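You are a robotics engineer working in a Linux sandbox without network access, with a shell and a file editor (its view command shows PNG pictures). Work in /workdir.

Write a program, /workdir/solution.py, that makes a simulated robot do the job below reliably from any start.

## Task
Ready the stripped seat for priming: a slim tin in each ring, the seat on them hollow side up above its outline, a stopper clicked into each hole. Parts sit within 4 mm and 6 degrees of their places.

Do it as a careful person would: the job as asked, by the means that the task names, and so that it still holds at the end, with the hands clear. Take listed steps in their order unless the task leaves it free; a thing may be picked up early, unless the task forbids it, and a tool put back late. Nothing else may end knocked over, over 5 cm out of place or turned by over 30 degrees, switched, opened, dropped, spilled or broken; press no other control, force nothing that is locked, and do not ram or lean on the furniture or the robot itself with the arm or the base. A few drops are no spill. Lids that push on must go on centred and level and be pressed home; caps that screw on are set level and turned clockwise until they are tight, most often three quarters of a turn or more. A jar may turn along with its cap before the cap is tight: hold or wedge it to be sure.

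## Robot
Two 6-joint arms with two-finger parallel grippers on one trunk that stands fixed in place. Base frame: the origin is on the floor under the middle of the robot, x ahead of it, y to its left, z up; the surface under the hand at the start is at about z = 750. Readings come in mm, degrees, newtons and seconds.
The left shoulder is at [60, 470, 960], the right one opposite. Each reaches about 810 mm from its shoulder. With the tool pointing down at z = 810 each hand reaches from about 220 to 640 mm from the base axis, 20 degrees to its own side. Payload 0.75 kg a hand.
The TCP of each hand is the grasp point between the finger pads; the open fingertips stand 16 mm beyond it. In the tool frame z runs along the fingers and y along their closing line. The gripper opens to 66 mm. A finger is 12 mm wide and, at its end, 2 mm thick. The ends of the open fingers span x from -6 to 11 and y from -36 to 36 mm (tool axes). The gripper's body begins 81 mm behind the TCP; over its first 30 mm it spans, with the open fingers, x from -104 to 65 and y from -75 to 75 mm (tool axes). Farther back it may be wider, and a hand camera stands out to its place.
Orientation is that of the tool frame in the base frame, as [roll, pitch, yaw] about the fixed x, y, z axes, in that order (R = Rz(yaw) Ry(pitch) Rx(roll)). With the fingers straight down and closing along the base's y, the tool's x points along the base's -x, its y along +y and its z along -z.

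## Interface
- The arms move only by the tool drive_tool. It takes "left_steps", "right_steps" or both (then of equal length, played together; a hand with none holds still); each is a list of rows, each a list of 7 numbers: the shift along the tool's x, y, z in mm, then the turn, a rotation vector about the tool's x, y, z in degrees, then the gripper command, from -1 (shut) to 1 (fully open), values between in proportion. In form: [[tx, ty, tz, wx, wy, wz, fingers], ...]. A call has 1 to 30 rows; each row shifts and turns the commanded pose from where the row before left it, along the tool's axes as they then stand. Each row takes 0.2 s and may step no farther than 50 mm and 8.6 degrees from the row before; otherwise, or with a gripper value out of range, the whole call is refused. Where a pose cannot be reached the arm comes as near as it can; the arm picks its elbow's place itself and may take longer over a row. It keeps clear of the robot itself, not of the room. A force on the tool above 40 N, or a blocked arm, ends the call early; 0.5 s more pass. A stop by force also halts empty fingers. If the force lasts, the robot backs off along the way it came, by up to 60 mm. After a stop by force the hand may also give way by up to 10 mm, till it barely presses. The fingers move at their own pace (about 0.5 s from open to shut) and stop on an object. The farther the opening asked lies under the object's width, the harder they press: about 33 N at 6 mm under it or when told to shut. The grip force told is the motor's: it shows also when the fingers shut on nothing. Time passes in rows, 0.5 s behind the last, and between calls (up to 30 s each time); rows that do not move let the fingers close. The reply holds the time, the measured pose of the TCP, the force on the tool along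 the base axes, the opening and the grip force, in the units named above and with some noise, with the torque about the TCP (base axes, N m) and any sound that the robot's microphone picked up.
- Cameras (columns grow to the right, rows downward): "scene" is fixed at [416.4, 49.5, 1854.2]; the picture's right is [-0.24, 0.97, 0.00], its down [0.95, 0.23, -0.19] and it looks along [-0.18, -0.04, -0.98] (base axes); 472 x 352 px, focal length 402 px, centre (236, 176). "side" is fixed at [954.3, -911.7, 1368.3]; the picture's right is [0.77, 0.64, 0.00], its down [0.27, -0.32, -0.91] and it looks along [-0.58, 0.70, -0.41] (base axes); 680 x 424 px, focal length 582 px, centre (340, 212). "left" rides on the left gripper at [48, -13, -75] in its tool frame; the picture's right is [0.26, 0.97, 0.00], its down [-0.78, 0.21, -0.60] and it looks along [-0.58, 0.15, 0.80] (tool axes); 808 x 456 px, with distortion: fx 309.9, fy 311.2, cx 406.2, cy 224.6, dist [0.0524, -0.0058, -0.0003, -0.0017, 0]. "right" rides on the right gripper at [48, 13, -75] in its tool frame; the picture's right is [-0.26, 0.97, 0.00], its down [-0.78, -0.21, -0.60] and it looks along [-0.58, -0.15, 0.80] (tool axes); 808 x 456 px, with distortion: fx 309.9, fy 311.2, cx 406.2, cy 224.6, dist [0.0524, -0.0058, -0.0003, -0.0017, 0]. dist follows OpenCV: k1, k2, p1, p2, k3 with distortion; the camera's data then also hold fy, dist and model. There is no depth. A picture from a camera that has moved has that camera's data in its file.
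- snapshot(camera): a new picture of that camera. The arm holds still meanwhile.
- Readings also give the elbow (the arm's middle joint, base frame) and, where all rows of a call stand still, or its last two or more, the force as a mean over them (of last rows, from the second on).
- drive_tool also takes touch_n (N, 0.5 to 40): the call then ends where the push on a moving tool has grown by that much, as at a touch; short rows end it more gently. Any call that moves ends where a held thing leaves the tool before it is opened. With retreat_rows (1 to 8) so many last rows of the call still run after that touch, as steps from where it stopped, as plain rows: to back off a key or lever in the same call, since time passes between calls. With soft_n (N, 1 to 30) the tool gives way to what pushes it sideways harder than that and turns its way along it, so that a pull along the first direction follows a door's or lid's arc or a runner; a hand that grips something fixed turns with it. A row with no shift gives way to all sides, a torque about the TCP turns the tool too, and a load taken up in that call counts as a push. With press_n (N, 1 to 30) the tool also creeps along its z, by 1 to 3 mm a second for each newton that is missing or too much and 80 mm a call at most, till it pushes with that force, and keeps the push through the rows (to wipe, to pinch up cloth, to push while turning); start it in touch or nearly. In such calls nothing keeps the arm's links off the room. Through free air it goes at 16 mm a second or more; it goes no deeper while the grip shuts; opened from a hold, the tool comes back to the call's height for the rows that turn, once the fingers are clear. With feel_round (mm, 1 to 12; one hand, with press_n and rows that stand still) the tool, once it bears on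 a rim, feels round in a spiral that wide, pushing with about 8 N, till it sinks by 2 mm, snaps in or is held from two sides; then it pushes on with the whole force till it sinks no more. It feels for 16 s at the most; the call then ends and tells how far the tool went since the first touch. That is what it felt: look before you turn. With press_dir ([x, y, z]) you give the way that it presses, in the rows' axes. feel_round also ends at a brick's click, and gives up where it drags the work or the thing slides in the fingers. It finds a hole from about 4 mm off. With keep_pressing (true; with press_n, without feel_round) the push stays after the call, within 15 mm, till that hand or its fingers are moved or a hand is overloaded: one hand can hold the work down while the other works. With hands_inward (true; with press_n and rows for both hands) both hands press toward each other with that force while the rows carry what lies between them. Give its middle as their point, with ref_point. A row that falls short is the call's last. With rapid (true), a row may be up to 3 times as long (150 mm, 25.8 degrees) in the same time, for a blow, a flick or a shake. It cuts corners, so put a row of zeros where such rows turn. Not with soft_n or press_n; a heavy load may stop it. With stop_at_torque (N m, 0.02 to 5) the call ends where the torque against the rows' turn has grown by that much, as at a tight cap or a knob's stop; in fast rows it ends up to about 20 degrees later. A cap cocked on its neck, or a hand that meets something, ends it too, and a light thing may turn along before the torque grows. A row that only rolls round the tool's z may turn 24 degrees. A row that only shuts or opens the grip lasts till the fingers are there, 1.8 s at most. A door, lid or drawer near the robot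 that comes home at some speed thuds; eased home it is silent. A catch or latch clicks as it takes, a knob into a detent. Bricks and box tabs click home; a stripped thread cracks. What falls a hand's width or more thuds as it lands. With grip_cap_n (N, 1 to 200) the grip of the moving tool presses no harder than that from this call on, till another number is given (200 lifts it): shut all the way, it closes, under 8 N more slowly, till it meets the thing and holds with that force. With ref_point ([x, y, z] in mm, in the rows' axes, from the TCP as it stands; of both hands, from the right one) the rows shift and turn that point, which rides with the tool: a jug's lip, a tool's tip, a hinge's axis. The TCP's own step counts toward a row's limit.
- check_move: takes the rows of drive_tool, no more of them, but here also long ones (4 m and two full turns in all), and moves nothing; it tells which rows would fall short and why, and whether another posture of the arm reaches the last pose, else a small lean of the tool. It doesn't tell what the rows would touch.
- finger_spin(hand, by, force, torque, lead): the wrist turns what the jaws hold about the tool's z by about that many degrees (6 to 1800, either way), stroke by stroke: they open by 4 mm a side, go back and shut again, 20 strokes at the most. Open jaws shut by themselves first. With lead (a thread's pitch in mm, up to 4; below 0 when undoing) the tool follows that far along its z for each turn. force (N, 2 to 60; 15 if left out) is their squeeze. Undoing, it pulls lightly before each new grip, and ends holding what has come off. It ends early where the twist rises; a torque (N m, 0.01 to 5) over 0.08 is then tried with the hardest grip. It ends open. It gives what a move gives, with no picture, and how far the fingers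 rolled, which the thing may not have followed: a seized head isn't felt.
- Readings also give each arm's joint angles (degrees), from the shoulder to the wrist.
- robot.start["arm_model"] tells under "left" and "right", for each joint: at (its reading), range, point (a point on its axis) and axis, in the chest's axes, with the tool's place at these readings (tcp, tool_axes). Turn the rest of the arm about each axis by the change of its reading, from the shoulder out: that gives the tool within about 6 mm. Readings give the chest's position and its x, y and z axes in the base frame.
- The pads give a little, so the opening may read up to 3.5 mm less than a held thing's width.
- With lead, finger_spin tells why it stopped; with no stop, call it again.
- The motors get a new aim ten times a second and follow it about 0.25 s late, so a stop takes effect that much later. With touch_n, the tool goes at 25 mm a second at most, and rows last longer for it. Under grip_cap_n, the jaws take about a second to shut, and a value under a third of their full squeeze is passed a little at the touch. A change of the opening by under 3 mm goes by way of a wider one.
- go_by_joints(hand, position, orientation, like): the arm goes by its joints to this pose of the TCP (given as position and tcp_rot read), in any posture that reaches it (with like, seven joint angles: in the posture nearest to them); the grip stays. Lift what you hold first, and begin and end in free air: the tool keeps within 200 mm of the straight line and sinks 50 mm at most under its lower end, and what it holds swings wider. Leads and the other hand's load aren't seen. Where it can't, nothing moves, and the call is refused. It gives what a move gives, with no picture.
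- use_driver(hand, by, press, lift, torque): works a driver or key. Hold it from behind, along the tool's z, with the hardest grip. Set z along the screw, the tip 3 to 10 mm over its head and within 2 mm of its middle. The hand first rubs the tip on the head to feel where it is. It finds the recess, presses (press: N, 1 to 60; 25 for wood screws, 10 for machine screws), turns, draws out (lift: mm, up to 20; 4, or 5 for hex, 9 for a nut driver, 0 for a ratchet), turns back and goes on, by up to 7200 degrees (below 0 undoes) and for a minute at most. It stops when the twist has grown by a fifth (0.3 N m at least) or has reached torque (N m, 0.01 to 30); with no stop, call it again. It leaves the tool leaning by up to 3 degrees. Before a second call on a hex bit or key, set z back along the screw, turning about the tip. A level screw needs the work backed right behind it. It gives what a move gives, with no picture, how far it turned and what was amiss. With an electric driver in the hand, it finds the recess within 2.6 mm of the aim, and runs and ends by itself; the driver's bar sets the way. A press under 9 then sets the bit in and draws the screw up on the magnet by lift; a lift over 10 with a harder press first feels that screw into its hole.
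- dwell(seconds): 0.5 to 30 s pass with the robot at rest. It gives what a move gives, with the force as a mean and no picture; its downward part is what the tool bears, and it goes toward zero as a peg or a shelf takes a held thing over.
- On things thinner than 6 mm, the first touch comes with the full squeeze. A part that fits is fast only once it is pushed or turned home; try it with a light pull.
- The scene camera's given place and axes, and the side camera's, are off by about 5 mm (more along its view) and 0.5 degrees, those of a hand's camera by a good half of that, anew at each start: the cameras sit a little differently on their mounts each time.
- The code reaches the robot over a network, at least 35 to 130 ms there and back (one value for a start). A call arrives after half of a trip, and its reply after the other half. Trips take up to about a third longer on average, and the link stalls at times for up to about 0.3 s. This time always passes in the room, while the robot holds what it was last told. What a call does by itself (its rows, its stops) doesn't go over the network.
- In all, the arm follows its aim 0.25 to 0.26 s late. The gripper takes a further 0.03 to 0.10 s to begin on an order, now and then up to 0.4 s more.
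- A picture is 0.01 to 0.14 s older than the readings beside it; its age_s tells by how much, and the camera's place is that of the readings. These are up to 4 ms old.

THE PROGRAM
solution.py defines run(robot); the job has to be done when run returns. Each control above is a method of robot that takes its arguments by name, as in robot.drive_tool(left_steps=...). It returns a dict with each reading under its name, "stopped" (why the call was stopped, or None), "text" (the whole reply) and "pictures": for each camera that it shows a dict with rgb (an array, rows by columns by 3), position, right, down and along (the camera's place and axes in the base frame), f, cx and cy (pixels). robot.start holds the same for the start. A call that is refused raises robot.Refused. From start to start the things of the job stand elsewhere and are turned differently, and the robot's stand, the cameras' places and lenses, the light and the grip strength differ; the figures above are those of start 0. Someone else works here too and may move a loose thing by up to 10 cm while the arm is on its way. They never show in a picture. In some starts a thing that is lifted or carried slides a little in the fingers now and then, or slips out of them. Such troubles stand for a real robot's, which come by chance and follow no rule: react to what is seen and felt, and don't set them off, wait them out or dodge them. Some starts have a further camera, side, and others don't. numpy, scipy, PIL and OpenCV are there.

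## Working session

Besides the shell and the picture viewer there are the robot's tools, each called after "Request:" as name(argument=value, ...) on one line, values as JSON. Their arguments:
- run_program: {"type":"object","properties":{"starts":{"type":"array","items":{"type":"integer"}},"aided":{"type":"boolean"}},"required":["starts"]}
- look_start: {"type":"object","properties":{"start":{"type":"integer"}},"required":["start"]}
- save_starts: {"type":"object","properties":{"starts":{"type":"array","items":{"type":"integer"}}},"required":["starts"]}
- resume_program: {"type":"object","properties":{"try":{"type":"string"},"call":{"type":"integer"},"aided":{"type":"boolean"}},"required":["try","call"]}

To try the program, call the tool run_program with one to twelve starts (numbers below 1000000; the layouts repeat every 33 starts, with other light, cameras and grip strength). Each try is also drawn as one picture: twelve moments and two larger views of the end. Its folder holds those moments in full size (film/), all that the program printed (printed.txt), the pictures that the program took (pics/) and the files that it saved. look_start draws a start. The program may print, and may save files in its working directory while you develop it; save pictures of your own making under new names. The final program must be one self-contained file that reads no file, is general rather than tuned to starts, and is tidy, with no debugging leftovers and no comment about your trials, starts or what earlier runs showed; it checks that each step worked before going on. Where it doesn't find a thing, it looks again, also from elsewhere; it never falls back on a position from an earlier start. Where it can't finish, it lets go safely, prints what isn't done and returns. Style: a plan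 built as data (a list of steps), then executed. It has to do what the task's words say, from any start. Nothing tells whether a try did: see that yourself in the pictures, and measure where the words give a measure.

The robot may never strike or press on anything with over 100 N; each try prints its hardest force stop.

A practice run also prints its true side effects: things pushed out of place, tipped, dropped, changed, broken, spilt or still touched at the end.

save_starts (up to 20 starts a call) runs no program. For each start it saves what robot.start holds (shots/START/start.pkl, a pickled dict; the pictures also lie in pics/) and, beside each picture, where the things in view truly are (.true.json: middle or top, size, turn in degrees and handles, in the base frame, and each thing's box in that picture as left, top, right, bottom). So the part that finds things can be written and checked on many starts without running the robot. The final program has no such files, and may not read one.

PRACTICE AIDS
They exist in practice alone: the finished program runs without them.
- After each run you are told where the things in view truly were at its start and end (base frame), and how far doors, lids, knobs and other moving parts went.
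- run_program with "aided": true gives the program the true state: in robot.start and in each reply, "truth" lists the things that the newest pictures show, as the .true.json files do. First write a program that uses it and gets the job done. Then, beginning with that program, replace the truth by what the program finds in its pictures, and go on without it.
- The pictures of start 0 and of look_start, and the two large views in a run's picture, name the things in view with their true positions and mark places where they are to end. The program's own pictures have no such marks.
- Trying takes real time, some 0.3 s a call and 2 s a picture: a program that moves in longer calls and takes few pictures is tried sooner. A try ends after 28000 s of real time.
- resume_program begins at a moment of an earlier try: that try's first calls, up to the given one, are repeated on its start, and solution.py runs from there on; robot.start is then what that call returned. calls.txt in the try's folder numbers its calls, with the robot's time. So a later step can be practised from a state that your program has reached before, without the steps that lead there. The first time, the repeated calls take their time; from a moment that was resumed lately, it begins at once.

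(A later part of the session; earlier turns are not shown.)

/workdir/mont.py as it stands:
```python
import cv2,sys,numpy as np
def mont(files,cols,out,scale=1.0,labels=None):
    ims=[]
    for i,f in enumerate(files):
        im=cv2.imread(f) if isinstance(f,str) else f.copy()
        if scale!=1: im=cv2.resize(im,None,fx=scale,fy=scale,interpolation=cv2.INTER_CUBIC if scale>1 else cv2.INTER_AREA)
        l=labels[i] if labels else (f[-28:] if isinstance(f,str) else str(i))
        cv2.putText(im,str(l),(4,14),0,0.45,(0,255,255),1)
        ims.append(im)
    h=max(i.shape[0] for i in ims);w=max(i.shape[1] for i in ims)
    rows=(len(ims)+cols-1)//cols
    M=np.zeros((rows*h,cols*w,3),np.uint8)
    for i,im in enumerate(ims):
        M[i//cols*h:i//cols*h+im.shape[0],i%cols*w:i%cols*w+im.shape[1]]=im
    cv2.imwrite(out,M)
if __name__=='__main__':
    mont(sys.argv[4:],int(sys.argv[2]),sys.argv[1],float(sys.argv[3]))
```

View /workdir/v/a.png

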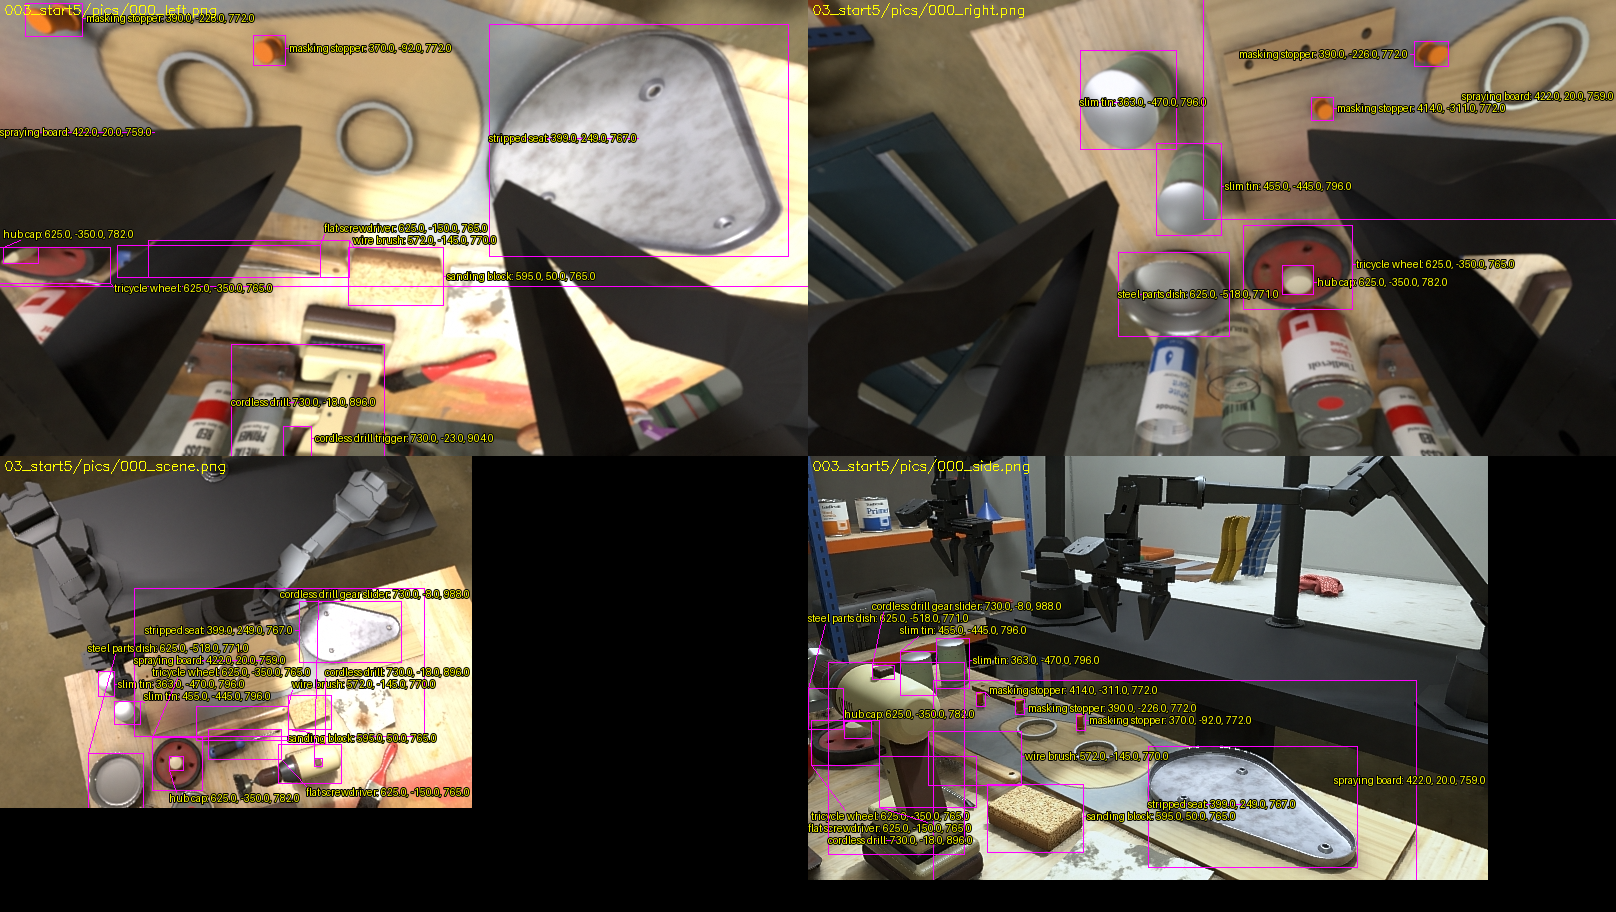

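View /workdir/v/b.png

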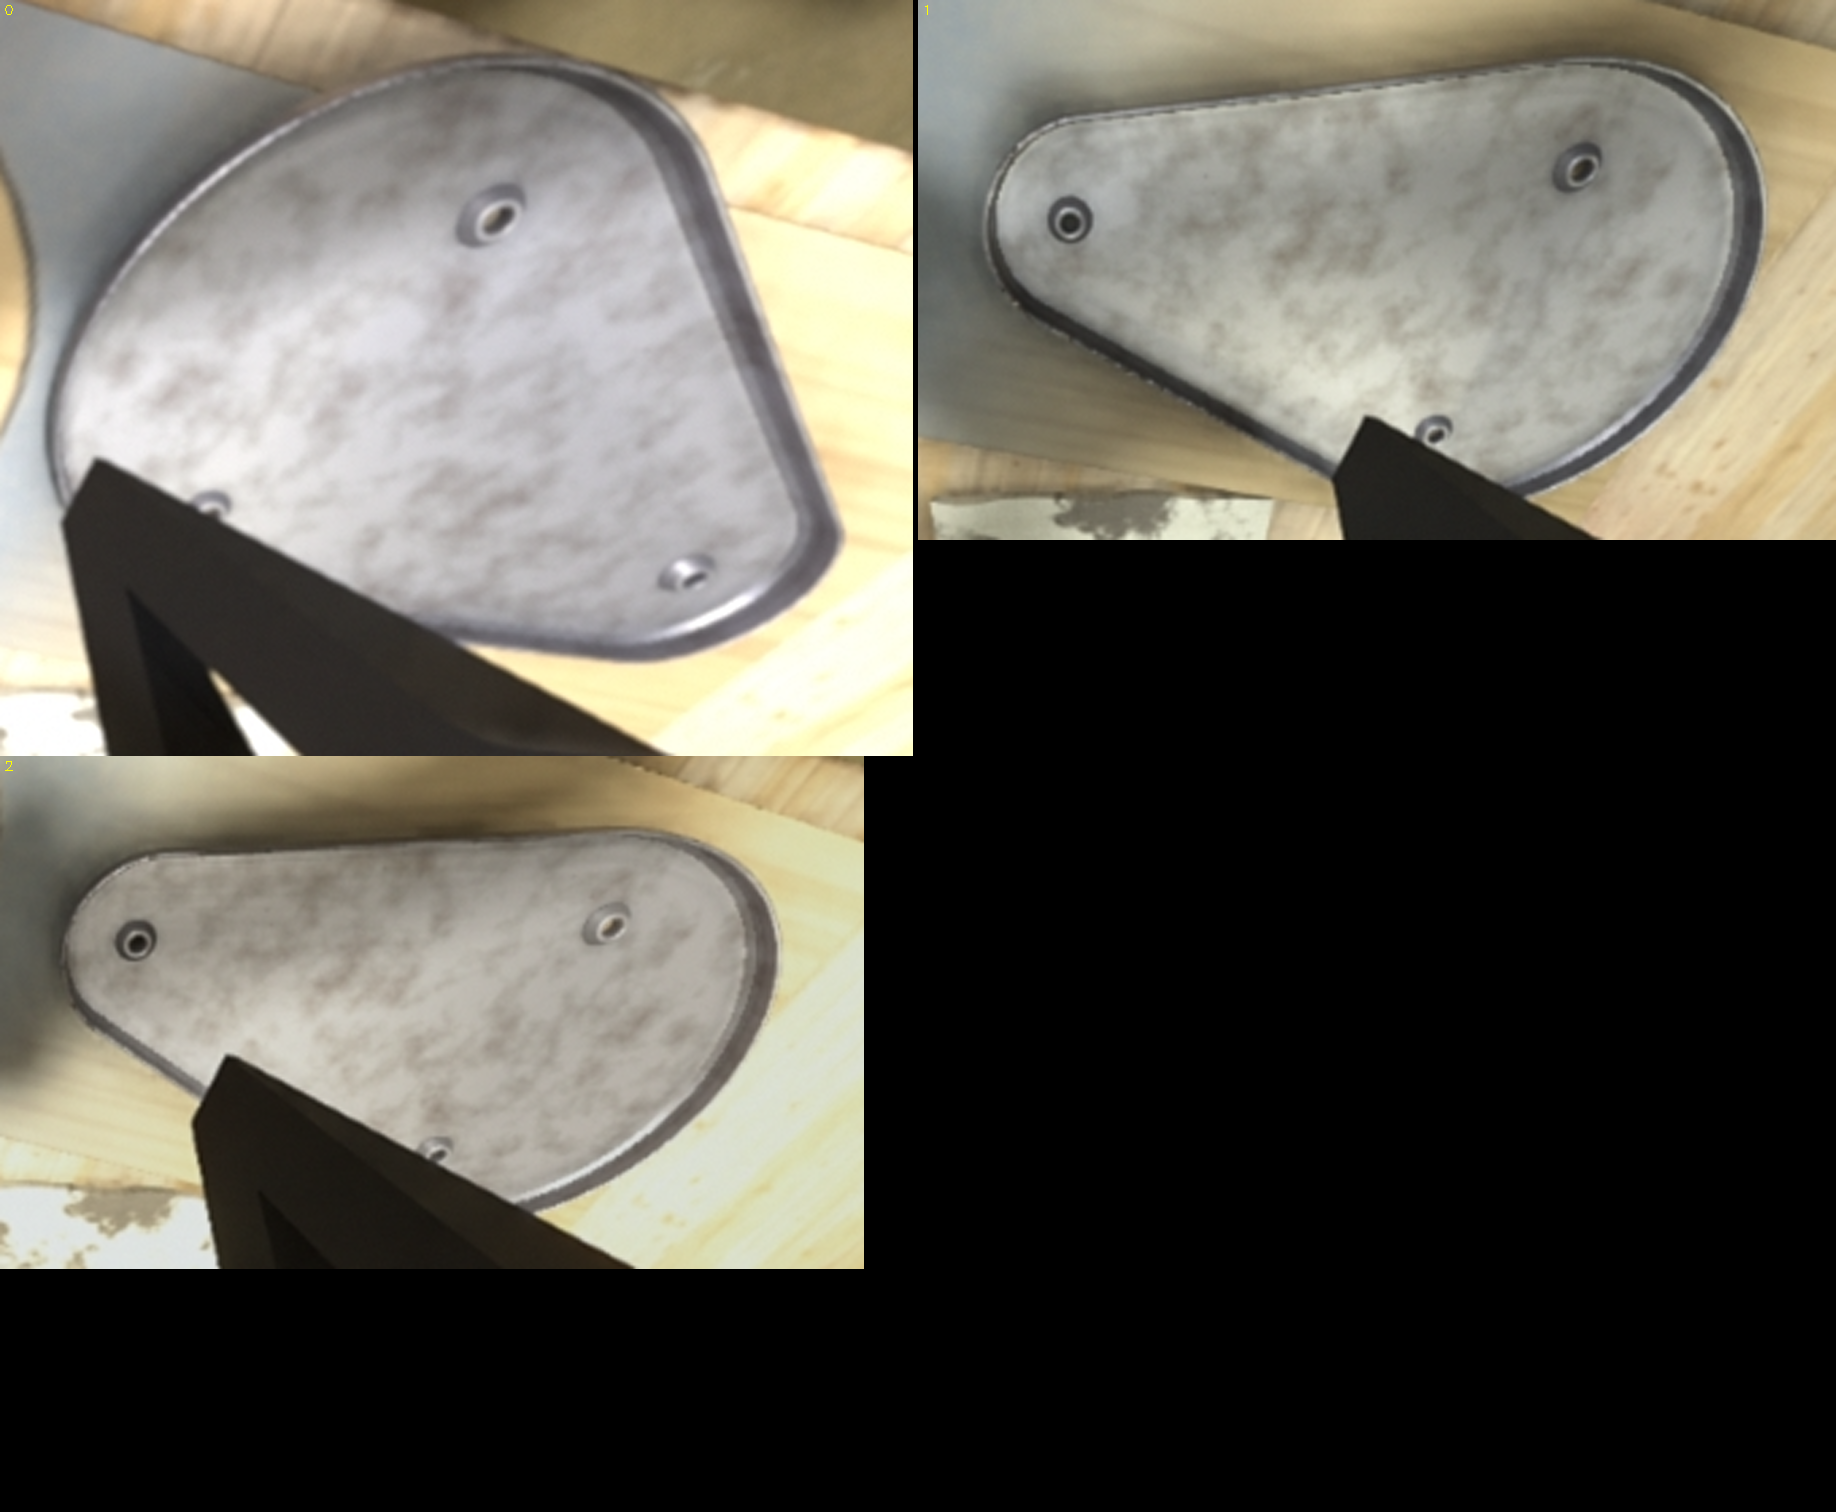

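```bash
cd /workdir; cat > solution.py <<'E'
import numpy as np, pickle, time
from scipy.spatial.transform import Rotation as Rot
LOG=[]
def pose(r,h):
    return np.array(r[h+'_position'],float), Rot.from_euler('xyz',r[h+'_tcp_rot'],degrees=True).as_matrix()
def down(yaw=0,pitch=0):
    return Rot.from_euler('z',yaw,degrees=True).as_matrix()@np.diag([-1.,1,-1])@Rot.from_euler('y',pitch,degrees=True).as_matrix()
def run(robot):
    r=robot.start
    print([k for k in dir(robot) if not k.startswith('_')])
    cmd={h:pose(r,h) for h in('left','right')}
    def rec(tag,r,h):
        p,R=pose(r,h)
        e=Rot.from_matrix(R@cmd[h][1].T).as_rotvec(degrees=True)
        print(tag,h,'t',r['clock'],'p',p,'err',np.round(p-cmd[h][0],1),np.round(e,1),'F',r[h+'_wrist_force'],r['stopped'],list(r.get('pictures',{})))
        LOG.append((tag,h,{k:v for k,v in r.items() if k!='pictures'},{c:dict(v) for c,v in r.get('pictures',{}).items()}))
    def move(h,p,R,g=1,step=25):
        p0,R0=cmd[h]; p=np.array(p,float)
        rv=Rot.from_matrix(R0.T@R).as_rotvec(degrees=True)
        n=int(max(1,np.ceil(np.linalg.norm(p-p0)/step),np.ceil(np.linalg.norm(rv)/7)))
        rows=[];Rk=R0
        for i in range(n):
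            rows.append([*(Rk.T@((p-p0)/n)),*(rv/n),g]); Rk=Rk@Rot.from_rotvec(rv/n,degrees=True).as_matrix()
        t=time.time()
        r=robot.drive_tool(**{h+'_steps':[[float(x) for x in w] for w in rows]})
        cmd[h]=(p,R); rec('move',r,h); return r
    def snap(h):
        r=robot.snapshot(camera=h); rec('snap',r,h); return r
    r=move('right',cmd['right'][0],cmd['right'][1]); print(r['text']); print(r.keys())
    for i in range(2): move('right',cmd['right'][0],cmd['right'][1])
    r=move('right',[300,-330,900],down()); r=snap('right'); print(r['text']); print(r.keys())
    for i in range(2): move('right',cmd['right'][0],cmd['right'][1])
    for i in range(4): move('right',cmd['right'][0]+[1,0,0],cmd['right'][1])
    for i in range(4): move('right',cmd['right'][0]+[0,0,-1],cmd['right'][1])
    move('right',[310,-360,820],down()); snap('right')
    move('right',[270,-360,830],down(0,-30)); snap('right')
    move('right',[270,-360,830],down(0,30)); snap('right')
    move('right',[280,-300,930],down());
    move('right',[281,-109,900],down()); snap('right')
    move('right',[281,-109,900],down(),g=-1); snap('right')
    move('right',[281,-109,900],down(),g=0); snap('right')
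    move('right',[300,-300,1000],down(),g=1)
    move('left',[372,130,900],down()); snap('left')
    move('left',[400,130,900],down(0,30)); snap('left')
    move('left',[400,130,900],down(0,-30)); snap('left')
    move('left',[400,377,900],down(0,0)); snap('left')
    move('left',[400,265,820],down(0,0)); snap('left')
    pickle.dump(LOG,open('log.pkl','wb'))
E
```

```text
(no output)
```

Request:
run_program(starts=[0], aided=true)

```text
start 0: the program crashed; ended at 6 s after 5 calls; force stops 0; side effects: none; picture: runs/004_start0/film.png
truly, at the start (base frame, mm): stripped seat middle [372.0, 377.0, 767.0], turned -90.0 degrees; slim tin middle [458.0, -18.0, 805.0], turned 84.0 degrees; slim tin middle [281.0, -109.0, 805.0], turned -52.0 degrees; masking stopper middle [295.0, -353.0, 763.0], turned -82.0 degrees; masking stopper middle [327.0, -367.0, 763.0], turned 31.0 degrees; masking stopper middle [395.0, -113.0, 772.0], turned 161.0 degrees; spraying board middle [372.0, 120.0, 759.0], turned -90.0 degrees; sanding block middle [545.0, 150.0, 765.0], turned -86.0 degrees; cordless drill gear slider middle [680.0, 92.0, 988.0], slid to 0.0 (shut 0.0, open 14.0); wire brush middle [522.0, -45.0, 770.0], turned -90.0 degrees; cordless drill middle [680.0, 82.0, 896.0], turned -90.0 degrees; cordless drill reversing slider middle [683.0, 101.0, 908.0], slid to 0.0 (shut 0.0, open 6.0); cordless drill trigger middle [680.0, 77.0, 904.0], slid to -0.0 (shut 0.0, open 9.0); cotton rag middle [576.0, 317.0, 756.0], its own corners [[620.0, 357.0, 753.0], [671.0, 257.0, 753.0], [518.0, 219.0, 753.0], [485.0, 383.0, 753.0]], 94% lying open; cordless drill wire brush middle [680.0, -63.0, 952.0], turned to 0.0 degrees (shut 0.0, open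 360.0); flat screwdriver middle [575.0, -50.0, 765.0], turned 92.0 degrees
truly, at the end (base frame, mm): stripped seat middle [372.0, 377.0, 767.0], turned -90.0 degrees; slim tin middle [458.0, -18.0, 805.0], turned 84.0 degrees; slim tin middle [281.0, -109.0, 805.0], turned -52.0 degrees; masking stopper middle [295.0, -353.0, 763.0], turned -82.0 degrees; masking stopper middle [327.0, -367.0, 763.0], turned 31.0 degrees; masking stopper middle [395.0, -113.0, 772.0], turned 161.0 degrees; spraying board middle [372.0, 120.0, 759.0], turned -90.0 degrees; hub cap middle [575.0, -250.0, 782.0], turned -70.0 degrees; tricycle wheel middle [575.0, -250.0, 765.0], turned -70.0 degrees; steel parts dish middle [575.0, -418.0, 771.0], turned -90.0 degrees; sanding block middle [545.0, 150.0, 765.0], turned -86.0 degrees; wire brush middle [522.0, -45.0, 770.0], turned -90.0 degrees; cordless drill gear slider middle [680.0, 92.0, 988.0], slid to 0.0 (shut 0.0, open 14.0); cordless drill middle [680.0, 82.0, 896.0], turned -90.0 degrees; cordless drill reversing slider middle [683.0, 101.0, 908.0], slid to 0.0 (shut 0.0, open 6.0); cordless drill trigger middle [680.0, 77.0, 904.0], slid to -0.0 (shut 0.0, open 9.0)
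truly, parts that move: cordless drill gear slider slides from 0 (shut) to 14 (open) mm: 0 at the start, 0 to 0 on the way, 0 at the end; cordless drill reversing slider slides from 0 (shut) to 6 (open) mm: 0 at the start, 0 to 0 on the way, 0 at the end; cordless drill trigger slides from 0 (shut) to 9 (open) mm: -0 at the start, -0 to -0 on the way, -0 at the end; cordless drill wire brush turns from 0 (shut) to 360 (open) degrees: 0 at the start, 0 to 0 on the way, 0 at the end
, -0.2, -0.4] None []
clock: 0.8
left_position: [319.4, 154.5, 1031.8]
left_tcp_rot: [179.5, -0.3, 179.9]
left_wrist_force: [0.1, 0.0, -0.6]
left_mean force: [0.23, -0.14, -0.43]
left_wrist_torque: [-0.09, -0.06, -0.01]
left_width: 66.0
left_finger_force: 0.1
left_joint angles: [50.6, 10.0, 0.0, 82.6, 0.0, 88.0, 50.5]
left_elbow: [131.0, 385.8, 1244.2]
right_position: [277.1, -85.0, 1059.4]
right_tcp_rot: [-179.3, -0.2, 180.0]
right_wrist_force: [-0.3, -0.2, -0.4]
right_mean force: [0.06, 0.33, 0.09]
right_wrist_torque: [-0.05, 0.08, -0.01]
right_width: 66.0
right_finger_force: 0.1
right_joint angles: [60.6, 17.3, 0.0, 66.9, -0.1, 96.6, 60.6]
right_elbow: [133.9, -341.9, 1223.7]
right joints allow a turn about the tool's z of: [110.0, -230.0]
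chest position: [0.3, 0.0, 960.1]
chest axes: [[1.0, 0.0, 0.0], [0.0, 1.0, 0.0], [0.0, 0.0, 1.0]]
dict_keys(['stopped', 'text', 'clock', 'left_position', 'left_tcp_rot', 'left_wrist_force', 'left_mean force', 'left_wrist_torque', 'left_width', 'left_finger_force', 'left_joint angles', 'left_elbow', 'right_position', 'right_tcp_rot', 'right_wrist_force', 'right_mean force', 'right_wrist_torque', 'right_width', 'right_finger_force', 'right_joint angles', 'right_elbow', "right joints allow a turn about the tool's z of", 'chest position', 'chest axes', 'truth', 'pictures'])
move right t 1.6 p [ 277.1  -85.  1059.4] err [0.  0.1 0. ] [0. 0. 0.] F [0.9, 0.9, 1.0] None []
move right t 2.4 p [ 277.1  -85.  1059.4] err [0.  0.1 0. ] [0. 0. 0.] F [0.6, 0.6, 0.2] None []
move right t 5.6 p [ 300.1 -328.4  897.2] err [ 0.1  1.6 -2.8] [0.2 0.7 0.1] F [5.7, 3.6, -0.4] None []
Traceback (most recent call last):
  File "solution.py", line 31, in run
    r=move('right',[300,-330,900],down()); r=snap('right'); print(r['text']); print(r.keys())
                                             ~~~~^^^^^^^^^
  File "solution.py", line 28, in snap
    r=robot.snapshot(camera=h); rec('snap',r,h); return r
                                ~~~^^^^^^^^^^^^
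  File "solution.py", line 13, in rec
    p,R=pose(r,h)
        ~~~~^^^^^
  File "solution.py", line 5, in pose
    return np.array(r[h+'_position'],float), Rot.from_euler('xyz',r[h+'_tcp_rot'],degrees=True).as_matrix()
                    ~^^^^^^^^^^^^^^^
KeyError: 'right_position'
```

```bash
cd /workdir; python3 - <<'E'
s=open('solution.py').read()
s=s.replace("r=robot.snapshot(camera=h); rec('snap',r,h); return r","r=robot.snapshot(camera=h); LOG.append(('snap',h,{k:v for k,v in r.items() if k!='pictures'},{c:dict(v) for c,v in r.get('pictures',{}).items()})); return r")
s=s.replace("r=move('right',cmd['right'][0],cmd['right'][1]); print(r['text']); print(r.keys())","")
open('solution.py','w').write(s)
E
ls runs/004_start0 runs/004_start0/*; cat runs/004_start0/calls.txt; head -3 runs/004_start0/printed.txt
```

```text
runs/004_start0/calls.txt
runs/004_start0/film.png
runs/004_start0/printed.txt
runs/004_start0/solution.py

runs/004_start0:
calls.txt
film
film.png
pics
printed.txt
solution.py

runs/004_start0/film:
00_0s.png
01_0s.png
02_0s.png
03_6s.png
04_6s.png
05_6s.png
06_6s.png
07_6s.png
08_6s.png
09_6s.png
10_6s.png
11_6s.png

runs/004_start0/pics:
000_left.json
000_left.png
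000_right.json
000_right.png
000_scene.json
000_scene.png
000_side.json
000_side.png
006_right.json
006_right.png
1 0.8 s drive_tool
2 1.6 s drive_tool
3 2.4 s drive_tool
4 5.6 s drive_tool
5 5.7 s snapshot
['Refused', 'start']
move right t 0.8 p [ 277.1  -85.  1059.4] err [0.  0.1 0. ] [0. 0. 0.] F [-0.3, -0.2, -0.4] None []
clock: 0.8
```

Request:
run_program(starts=[0], aided=true)

```text
start 0: the program ran to its end; ended at 38 s after 38 calls; force stops 0; side effects: none; picture: runs/005_start0/film.png
truly, at the start (base frame, mm): stripped seat middle [372.0, 377.0, 767.0], turned -90.0 degrees; slim tin middle [458.0, -18.0, 805.0], turned 84.0 degrees; slim tin middle [281.0, -109.0, 805.0], turned -52.0 degrees; masking stopper middle [295.0, -353.0, 763.0], turned -82.0 degrees; masking stopper middle [327.0, -367.0, 763.0], turned 31.0 degrees; masking stopper middle [395.0, -113.0, 772.0], turned 161.0 degrees; spraying board middle [372.0, 120.0, 759.0], turned -90.0 degrees; sanding block middle [545.0, 150.0, 765.0], turned -86.0 degrees; cordless drill gear slider middle [680.0, 92.0, 988.0], slid to 0.0 (shut 0.0, open 14.0); wire brush middle [522.0, -45.0, 770.0], turned -90.0 degrees; cordless drill middle [680.0, 82.0, 896.0], turned -90.0 degrees; cordless drill reversing slider middle [683.0, 101.0, 908.0], slid to 0.0 (shut 0.0, open 6.0); cordless drill trigger middle [680.0, 77.0, 904.0], slid to -0.0 (shut 0.0, open 9.0); cotton rag middle [576.0, 317.0, 756.0], its own corners [[620.0, 357.0, 753.0], [671.0, 257.0, 753.0], [518.0, 219.0, 753.0], [485.0, 383.0, 753.0]], 94% lying open; cordless drill wire brush middle [680.0, -63.0, 952.0], turned to 0.0 degrees (shut 0.0, open 360.0); flat screwdriver middle [575.0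, -50.0, 765.0], turned 92.0 degrees
truly, at the end (base frame, mm): stripped seat middle [372.0, 377.0, 767.0], turned -90.0 degrees; slim tin middle [458.0, -18.0, 805.0], turned 84.0 degrees; slim tin middle [281.0, -109.0, 805.0], turned -52.0 degrees; masking stopper middle [295.0, -353.0, 763.0], turned -82.0 degrees; masking stopper middle [327.0, -367.0, 763.0], turned 31.0 degrees; masking stopper middle [395.0, -113.0, 772.0], turned 161.0 degrees; spraying board middle [372.0, 120.0, 759.0], turned -90.0 degrees; cotton rag middle [576.0, 317.0, 756.0], its own corners [[620.0, 357.0, 753.0], [671.0, 257.0, 753.0], [518.0, 219.0, 753.0], [485.0, 383.0, 753.0]], 94% lying open; sanding block middle [545.0, 150.0, 765.0], turned -86.0 degrees; rusty nut middle [525.0, 485.0, 752.0], turned -90.0 degrees; battery pack middle [680.0, 110.0, 778.0], turned -90.0 degrees; cordless drill reversing slider middle [683.0, 101.0, 908.0], slid to 0.0 (shut 0.0, open 6.0); cordless drill middle [680.0, 82.0, 896.0], turned -90.0 degrees; cordless drill trigger middle [680.0, 77.0, 904.0], slid to -0.0 (shut 0.0, open 9.0); hub cap middle [575.0, -250.0, 782.0], turned -70.0 degrees; tricycle wheel middle [575.0, -250.0, 765.0], turned -70.0 degrees
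truly, parts that move: cordless drill gear slider slides from 0 (shut) to 14 (open) mm: 0 at the start, 0 to 0 on the way, 0 at the end; cordless drill reversing slider slides from 0 (shut) to 6 (open) mm: 0 at the start, 0 to 0 on the way, 0 at the end; cordless drill trigger slides from 0 (shut) to 9 (open) mm: -0 at the start, -0 to -0 on the way, -0 at the end; cordless drill wire brush turns from 0 (shut) to 360 (open) degrees: 0 at the start, 0 to 0 on the way, 0 at the end
ys(['stopped', 'text', 'taken', 'truth', 'pictures'])
move right t 5.7 p [ 298.1 -328.6  897.5] err [-1.9  1.4 -2.5] [0.3 0.8 0.1] F [4.4, 3.9, -0.7] None []
move right t 6.5 p [ 298.1 -328.5  897.4] err [-1.9  1.5 -2.6] [0.3 0.8 0.1] F [6.7, 3.3, -0.3] None []
move right t 7.3 p [ 298.5 -329.4  897.7] err [-2.5  0.6 -2.3] [0.3 0.8 0.1] F [2.5, 1.2, -1.4] None []
move right t 8.1 p [ 299.2 -330.3  897.6] err [-2.8 -0.3 -2.4] [0.4 0.7 0.1] F [1.7, 0.8, -1.0] None []
move right t 8.9 p [ 299.4 -330.3  897.7] err [-3.6 -0.3 -2.3] [0.4 0.7 0.1] F [-0.9, -0.9, -1.5] None []
move right t 9.7 p [ 299.5 -330.5  897.8] err [-4.5 -0.5 -2.2] [0.4 0.7 0.1] F [-2.0, -0.5, -3.0] None []
move right t 10.5 p [ 299.9 -330.8  897.9] err [-4.1 -0.8 -1.1] [0.4 0.6 0.1] F [-1.1, -0.2, -0.7] None []
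move right t 11.2 p [ 300.8 -330.2  898.3] err [-3.2 -0.2  0.3] [0.5 0.5 0.1] F [-1.8, -0.6, -1.0] None []
move right t 12.1 p [ 302.  -329.5  898.2] err [-2.   0.5  1.2] [0.7 0.1 0.1] F [-2.0, -0.5, 0.9] None []
move right t 12.8 p [ 302.8 -329.2  898.3] err [-1.2  0.8  2.3] [ 0.8 -0.1  0.1] F [-1.4, -2.3, 0.8] None []
move right t 14.2 p [ 309.6 -354.3  825.4] err [-0.4  5.7  5.4] [ 1.1 -0.6  0.2] F [0.9, 1.8, 4.0] None []
move right t 16.1 p [ 270.5 -357.1  829.8] err [ 0.5  2.9 -0.2] [ 0.9  0.4 -0.4] F [4.3, 2.7, -2.3] None []
move right t 18.6 p [ 268.6 -358.1  831.9] err [-1.4  1.9  1.9] [ 0.8 -0.7  0.1] F [-4.9, -1.5, 1.9] None []
move right t 20.2 p [ 276.7 -301.4  924.8] err [-3.3 -1.4 -5.2] [ 0.   1.5 -0.1] F [0.7, 0.9, -2.3] None []
move right t 22.4 p [ 279.4 -111.7  903. ] err [-1.6 -2.7  3. ] [ 0.8 -0.1  0. ] F [-3.6, -7.1, -0.5] None []
move right t 23.7 p [ 279.8 -110.6  903.2] err [-1.2 -1.6  3.2] [ 0.7 -0.2  0. ] F [-3.3, -6.2, -0.8] None []
move right t 24.8 p [ 279.9 -110.4  903.3] err [-1.1 -1.4  3.3] [ 0.8 -0.2  0. ] F [-2.6, -4.5, -0.6] None []
move right t 27.3 p [ 302.2 -296.4  998.2] err [ 2.2  3.6 -1.8] [0.5 0.4 0.1] F [4.7, 2.9, 0.1] None []
move left t 29.2 p [369.4 129.5 904.2] err [-2.6 -0.5  4.2] [-0.1 -0.2 -0.1] F [-2.6, 2.8, 0.6] None []
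move left t 31.0 p [399.5 128.6 902.2] err [-0.5 -1.4  2.2] [-0.1 -0.5 -0.1] F [-8.7, 6.4, -1.3] None []
move left t 33.5 p [400.6 131.  889.6] err [  0.6   1.  -10.4] [1.  1.4 0.6] F [5.4, -6.5, -1.9] None []
move left t 36.2 p [395.9 375.8 893.4] err [-4.1 -1.2 -6.6] [-0.3  0.9 -0.1] F [-0.3, 0.0, -4.3] None []
move left t 38.1 p [397.6 266.8 823.3] err [-2.4  1.8  3.3] [-0.5  0.1  0.1] F [-4.0, 2.5, 0.5] None []
```

```bash
cd /workdir; ls runs/005_start0 runs/005_start0/pics; python3 mont.py v/a.png 2 1 $(ls runs/005_start0/pics/0[0-9][0-9]_right.png | tail -n +2);  python3 mont.py v/b.png 2 1 $(ls runs/005_start0/pics/0[0-9][0-9]_left.png | tail -n +2); head -40 runs/005_start0/printed.txt | cut -c1-300
```

```text
runs/005_start0:
calls.txt
film
film.png
log.pkl
pics
printed.txt
solution.py

runs/005_start0/pics:
000_left.json
000_left.png
000_right.json
000_right.png
000_scene.json
000_scene.png
000_side.json
000_side.png
004_right.json
004_right.png
018_right.json
018_right.png
020_right.json
020_right.png
023_right.json
023_right.png
026_right.json
026_right.png
029_right.json
029_right.png
031_right.json
031_right.png
035_left.json
035_left.png
037_left.json
037_left.png
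039_left.json
039_left.png
042_left.json
042_left.png
044_left.json
044_left.png
['Refused', 'start']
move right t 0.8 p [ 277.1  -85.  1059.4] err [0.  0.1 0. ] [0. 0. 0.] F [-0.3, -0.2, -0.4] None []
move right t 1.6 p [ 277.1  -85.  1059.4] err [0.  0.1 0. ] [0. 0. 0.] F [0.9, 0.9, 1.0] None []
move right t 4.8 p [ 298.1 -328.1  897.6] err [-1.9  1.9 -2.4] [0.2 0.7 0.1] F [5.1, 3.3, -1.1] None []
taken
dict_keys(['stopped', 'text', 'taken', 'truth', 'pictures'])
move right t 5.7 p [ 298.1 -328.6  897.5] err [-1.9  1.4 -2.5] [0.3 0.8 0.1] F [4.4, 3.9, -0.7] None []
move right t 6.5 p [ 298.1 -328.5  897.4] err [-1.9  1.5 -2.6] [0.3 0.8 0.1] F [6.7, 3.3, -0.3] None []
move right t 7.3 p [ 298.5 -329.4  897.7] err [-2.5  0.6 -2.3] [0.3 0.8 0.1] F [2.5, 1.2, -1.4] None []
move right t 8.1 p [ 299.2 -330.3  897.6] err [-2.8 -0.3 -2.4] [0.4 0.7 0.1] F [1.7, 0.8, -1.0] None []
move right t 8.9 p [ 299.4 -330.3  897.7] err [-3.6 -0.3 -2.3] [0.4 0.7 0.1] F [-0.9, -0.9, -1.5] None []
move right t 9.7 p [ 299.5 -330.5  897.8] err [-4.5 -0.5 -2.2] [0.4 0.7 0.1] F [-2.0, -0.5, -3.0] None []
move right t 10.5 p [ 299.9 -330.8  897.9] err [-4.1 -0.8 -1.1] [0.4 0.6 0.1] F [-1.1, -0.2, -0.7] None []
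move right t 11.2 p [ 300.8 -330.2  898.3] err [-3.2 -0.2  0.3] [0.5 0.5 0.1] F [-1.8, -0.6, -1.0] None []
move right t 12.1 p [ 302.  -329.5  898.2] err [-2.   0.5  1.2] [0.7 0.1 0.1] F [-2.0, -0.5, 0.9] None []
move right t 12.8 p [ 302.8 -329.2  898.3] err [-1.2  0.8  2.3] [ 0.8 -0.1  0.1] F [-1.4, -2.3, 0.8] None []
move right t 14.2 p [ 309.6 -354.3  825.4] err [-0.4  5.7  5.4] [ 1.1 -0.6  0.2] F [0.9, 1.8, 4.0] None []
move right t 16.1 p [ 270.5 -357.1  829.8] err [ 0.5  2.9 -0.2] [ 0.9  0.4 -0.4] F [4.3, 2.7, -2.3] None []
move right t 18.6 p [ 268.6 -358.1  831.9] err [-1.4  1.9  1.9] [ 0.8 -0.7  0.1] F [-4.9, -1.5, 1.9] None []
move right t 20.2 p [ 276.7 -301.4  924.8] err [-3.3 -1.4 -5.2] [ 0.   1.5 -0.1] F [0.7, 0.9, -2.3] None []
move right t 22.4 p [ 279.4 -111.7  903. ] err [-1.6 -2.7  3. ] [ 0.8 -0.1  0. ] F [-3.6, -7.1, -0.5] None []
move right t 23.7 p [ 279.8 -110.6  903.2] err [-1.2 -1.6  3.2] [ 0.7 -0.2  0. ] F [-3.3, -6.2, -0.8] None []
move right t 24.8 p [ 279.9 -110.4  903.3] err [-1.1 -1.4  3.3] [ 0.8 -0.2  0. ] F [-2.6, -4.5, -0.6] None []
move right t 27.3 p [ 302.2 -296.4  998.2] err [ 2.2  3.6 -1.8] [0.5 0.4 0.1] F [4.7, 2.9, 0.1] None []
move left t 29.2 p [369.4 129.5 904.2] err [-2.6 -0.5  4.2] [-0.1 -0.2 -0.1] F [-2.6, 2.8, 0.6] None []
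move left t 31.0 p [399.5 128.6 902.2] err [-0.5 -1.4  2.2] [-0.1 -0.5 -0.1] F [-8.7, 6.4, -1.3] None []
move left t 33.5 p [400.6 131.  889.6] err [  0.6   1.  -10.4] [1.  1.4 0.6] F [5.4, -6.5, -1.9] None []
move left t 36.2 p [395.9 375.8 893.4] err [-4.1 -1.2 -6.6] [-0.3  0.9 -0.1] F [-0.3, 0.0, -4.3] None []
move left t 38.1 p [397.6 266.8 823.3] err [-2.4  1.8  3.3] [-0.5  0.1  0.1] F [-4.0, 2.5, 0.5] None []
```

View /workdir/v/a.png

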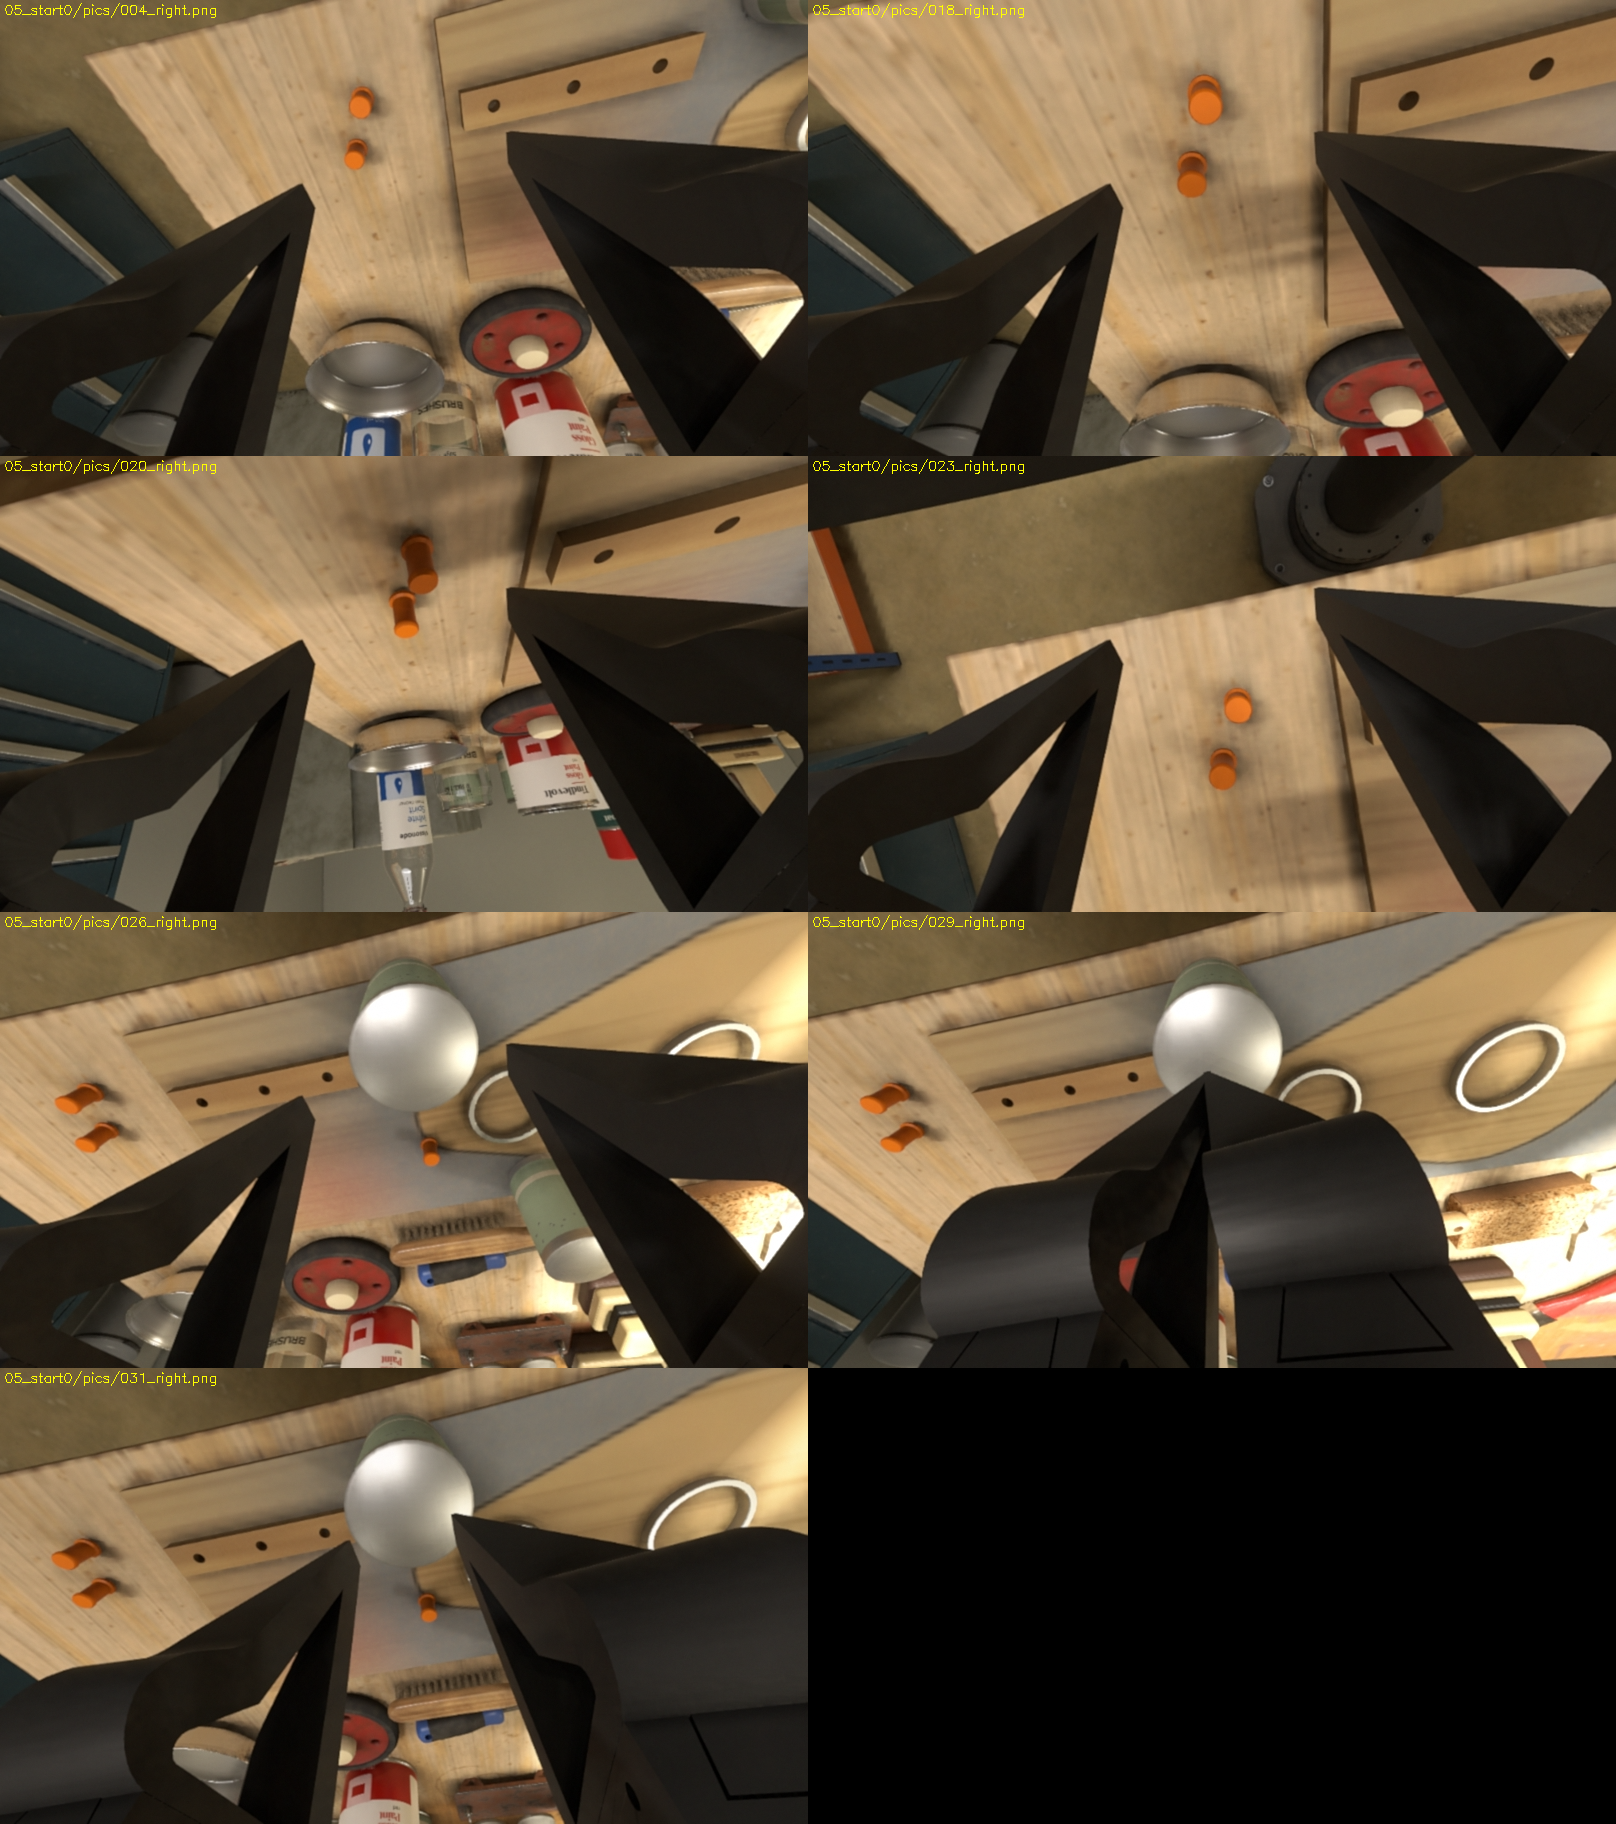

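View /workdir/v/b.png

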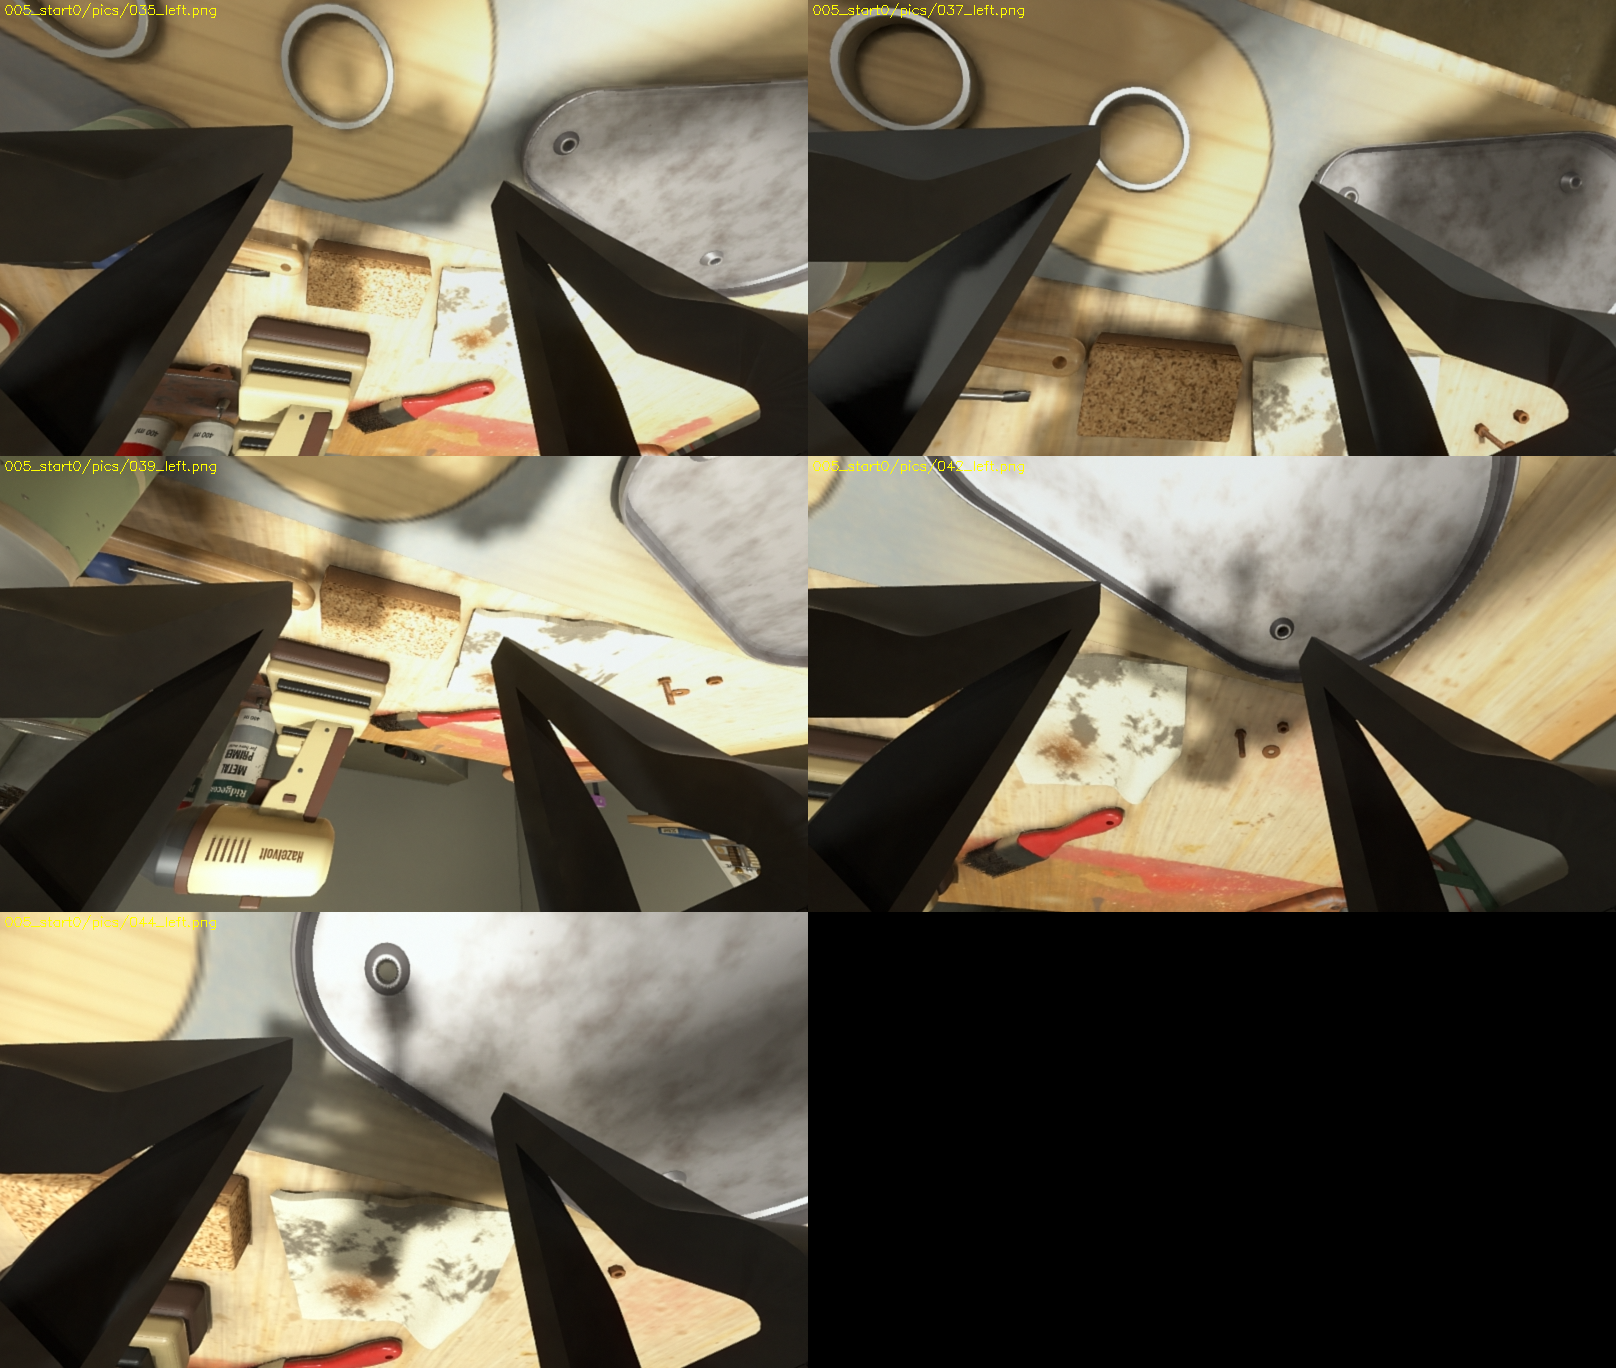

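```bash
cd /workdir; python3 - <<'E'
import cv2,json,glob
from mont import mont
ims=[];lab=[]
im=cv2.imread('runs/005_start0/pics/020_right.png')[70:190,350:470]; ims.append(cv2.resize(im,(360,360),interpolation=cv2.INTER_CUBIC));lab.append('close')
for s in (22,15,5,17,13):
  for c in ('left','right','side'):
    im=cv2.imread(f'shots/{s}/pics/000_{c}.png')
    for t in json.load(open(f'shots/{s}/pics/000_{c}.true.json'))['things']:
        if t['name']=='masking stopper' and 'box' in t:
            b=t['box'];r=max(b[2]-b[0],b[3]-b[1])*0.8
            if (t['tilt']>10 and r>8) or (c=='side' and r>15):
                ims.append(cv2.resize(cv2.getRectSubPix(im,(int(2*r),int(2*r)),((b[0]+b[2])/2,(b[1]+b[3])/2)),(360,360),interpolation=cv2.INTER_CUBIC));lab.append(f"{s} {c} {t['tilt']}")
mont(ims[:12],4,'v/a.png',1,lab)
E
```

```text
(no output)
```

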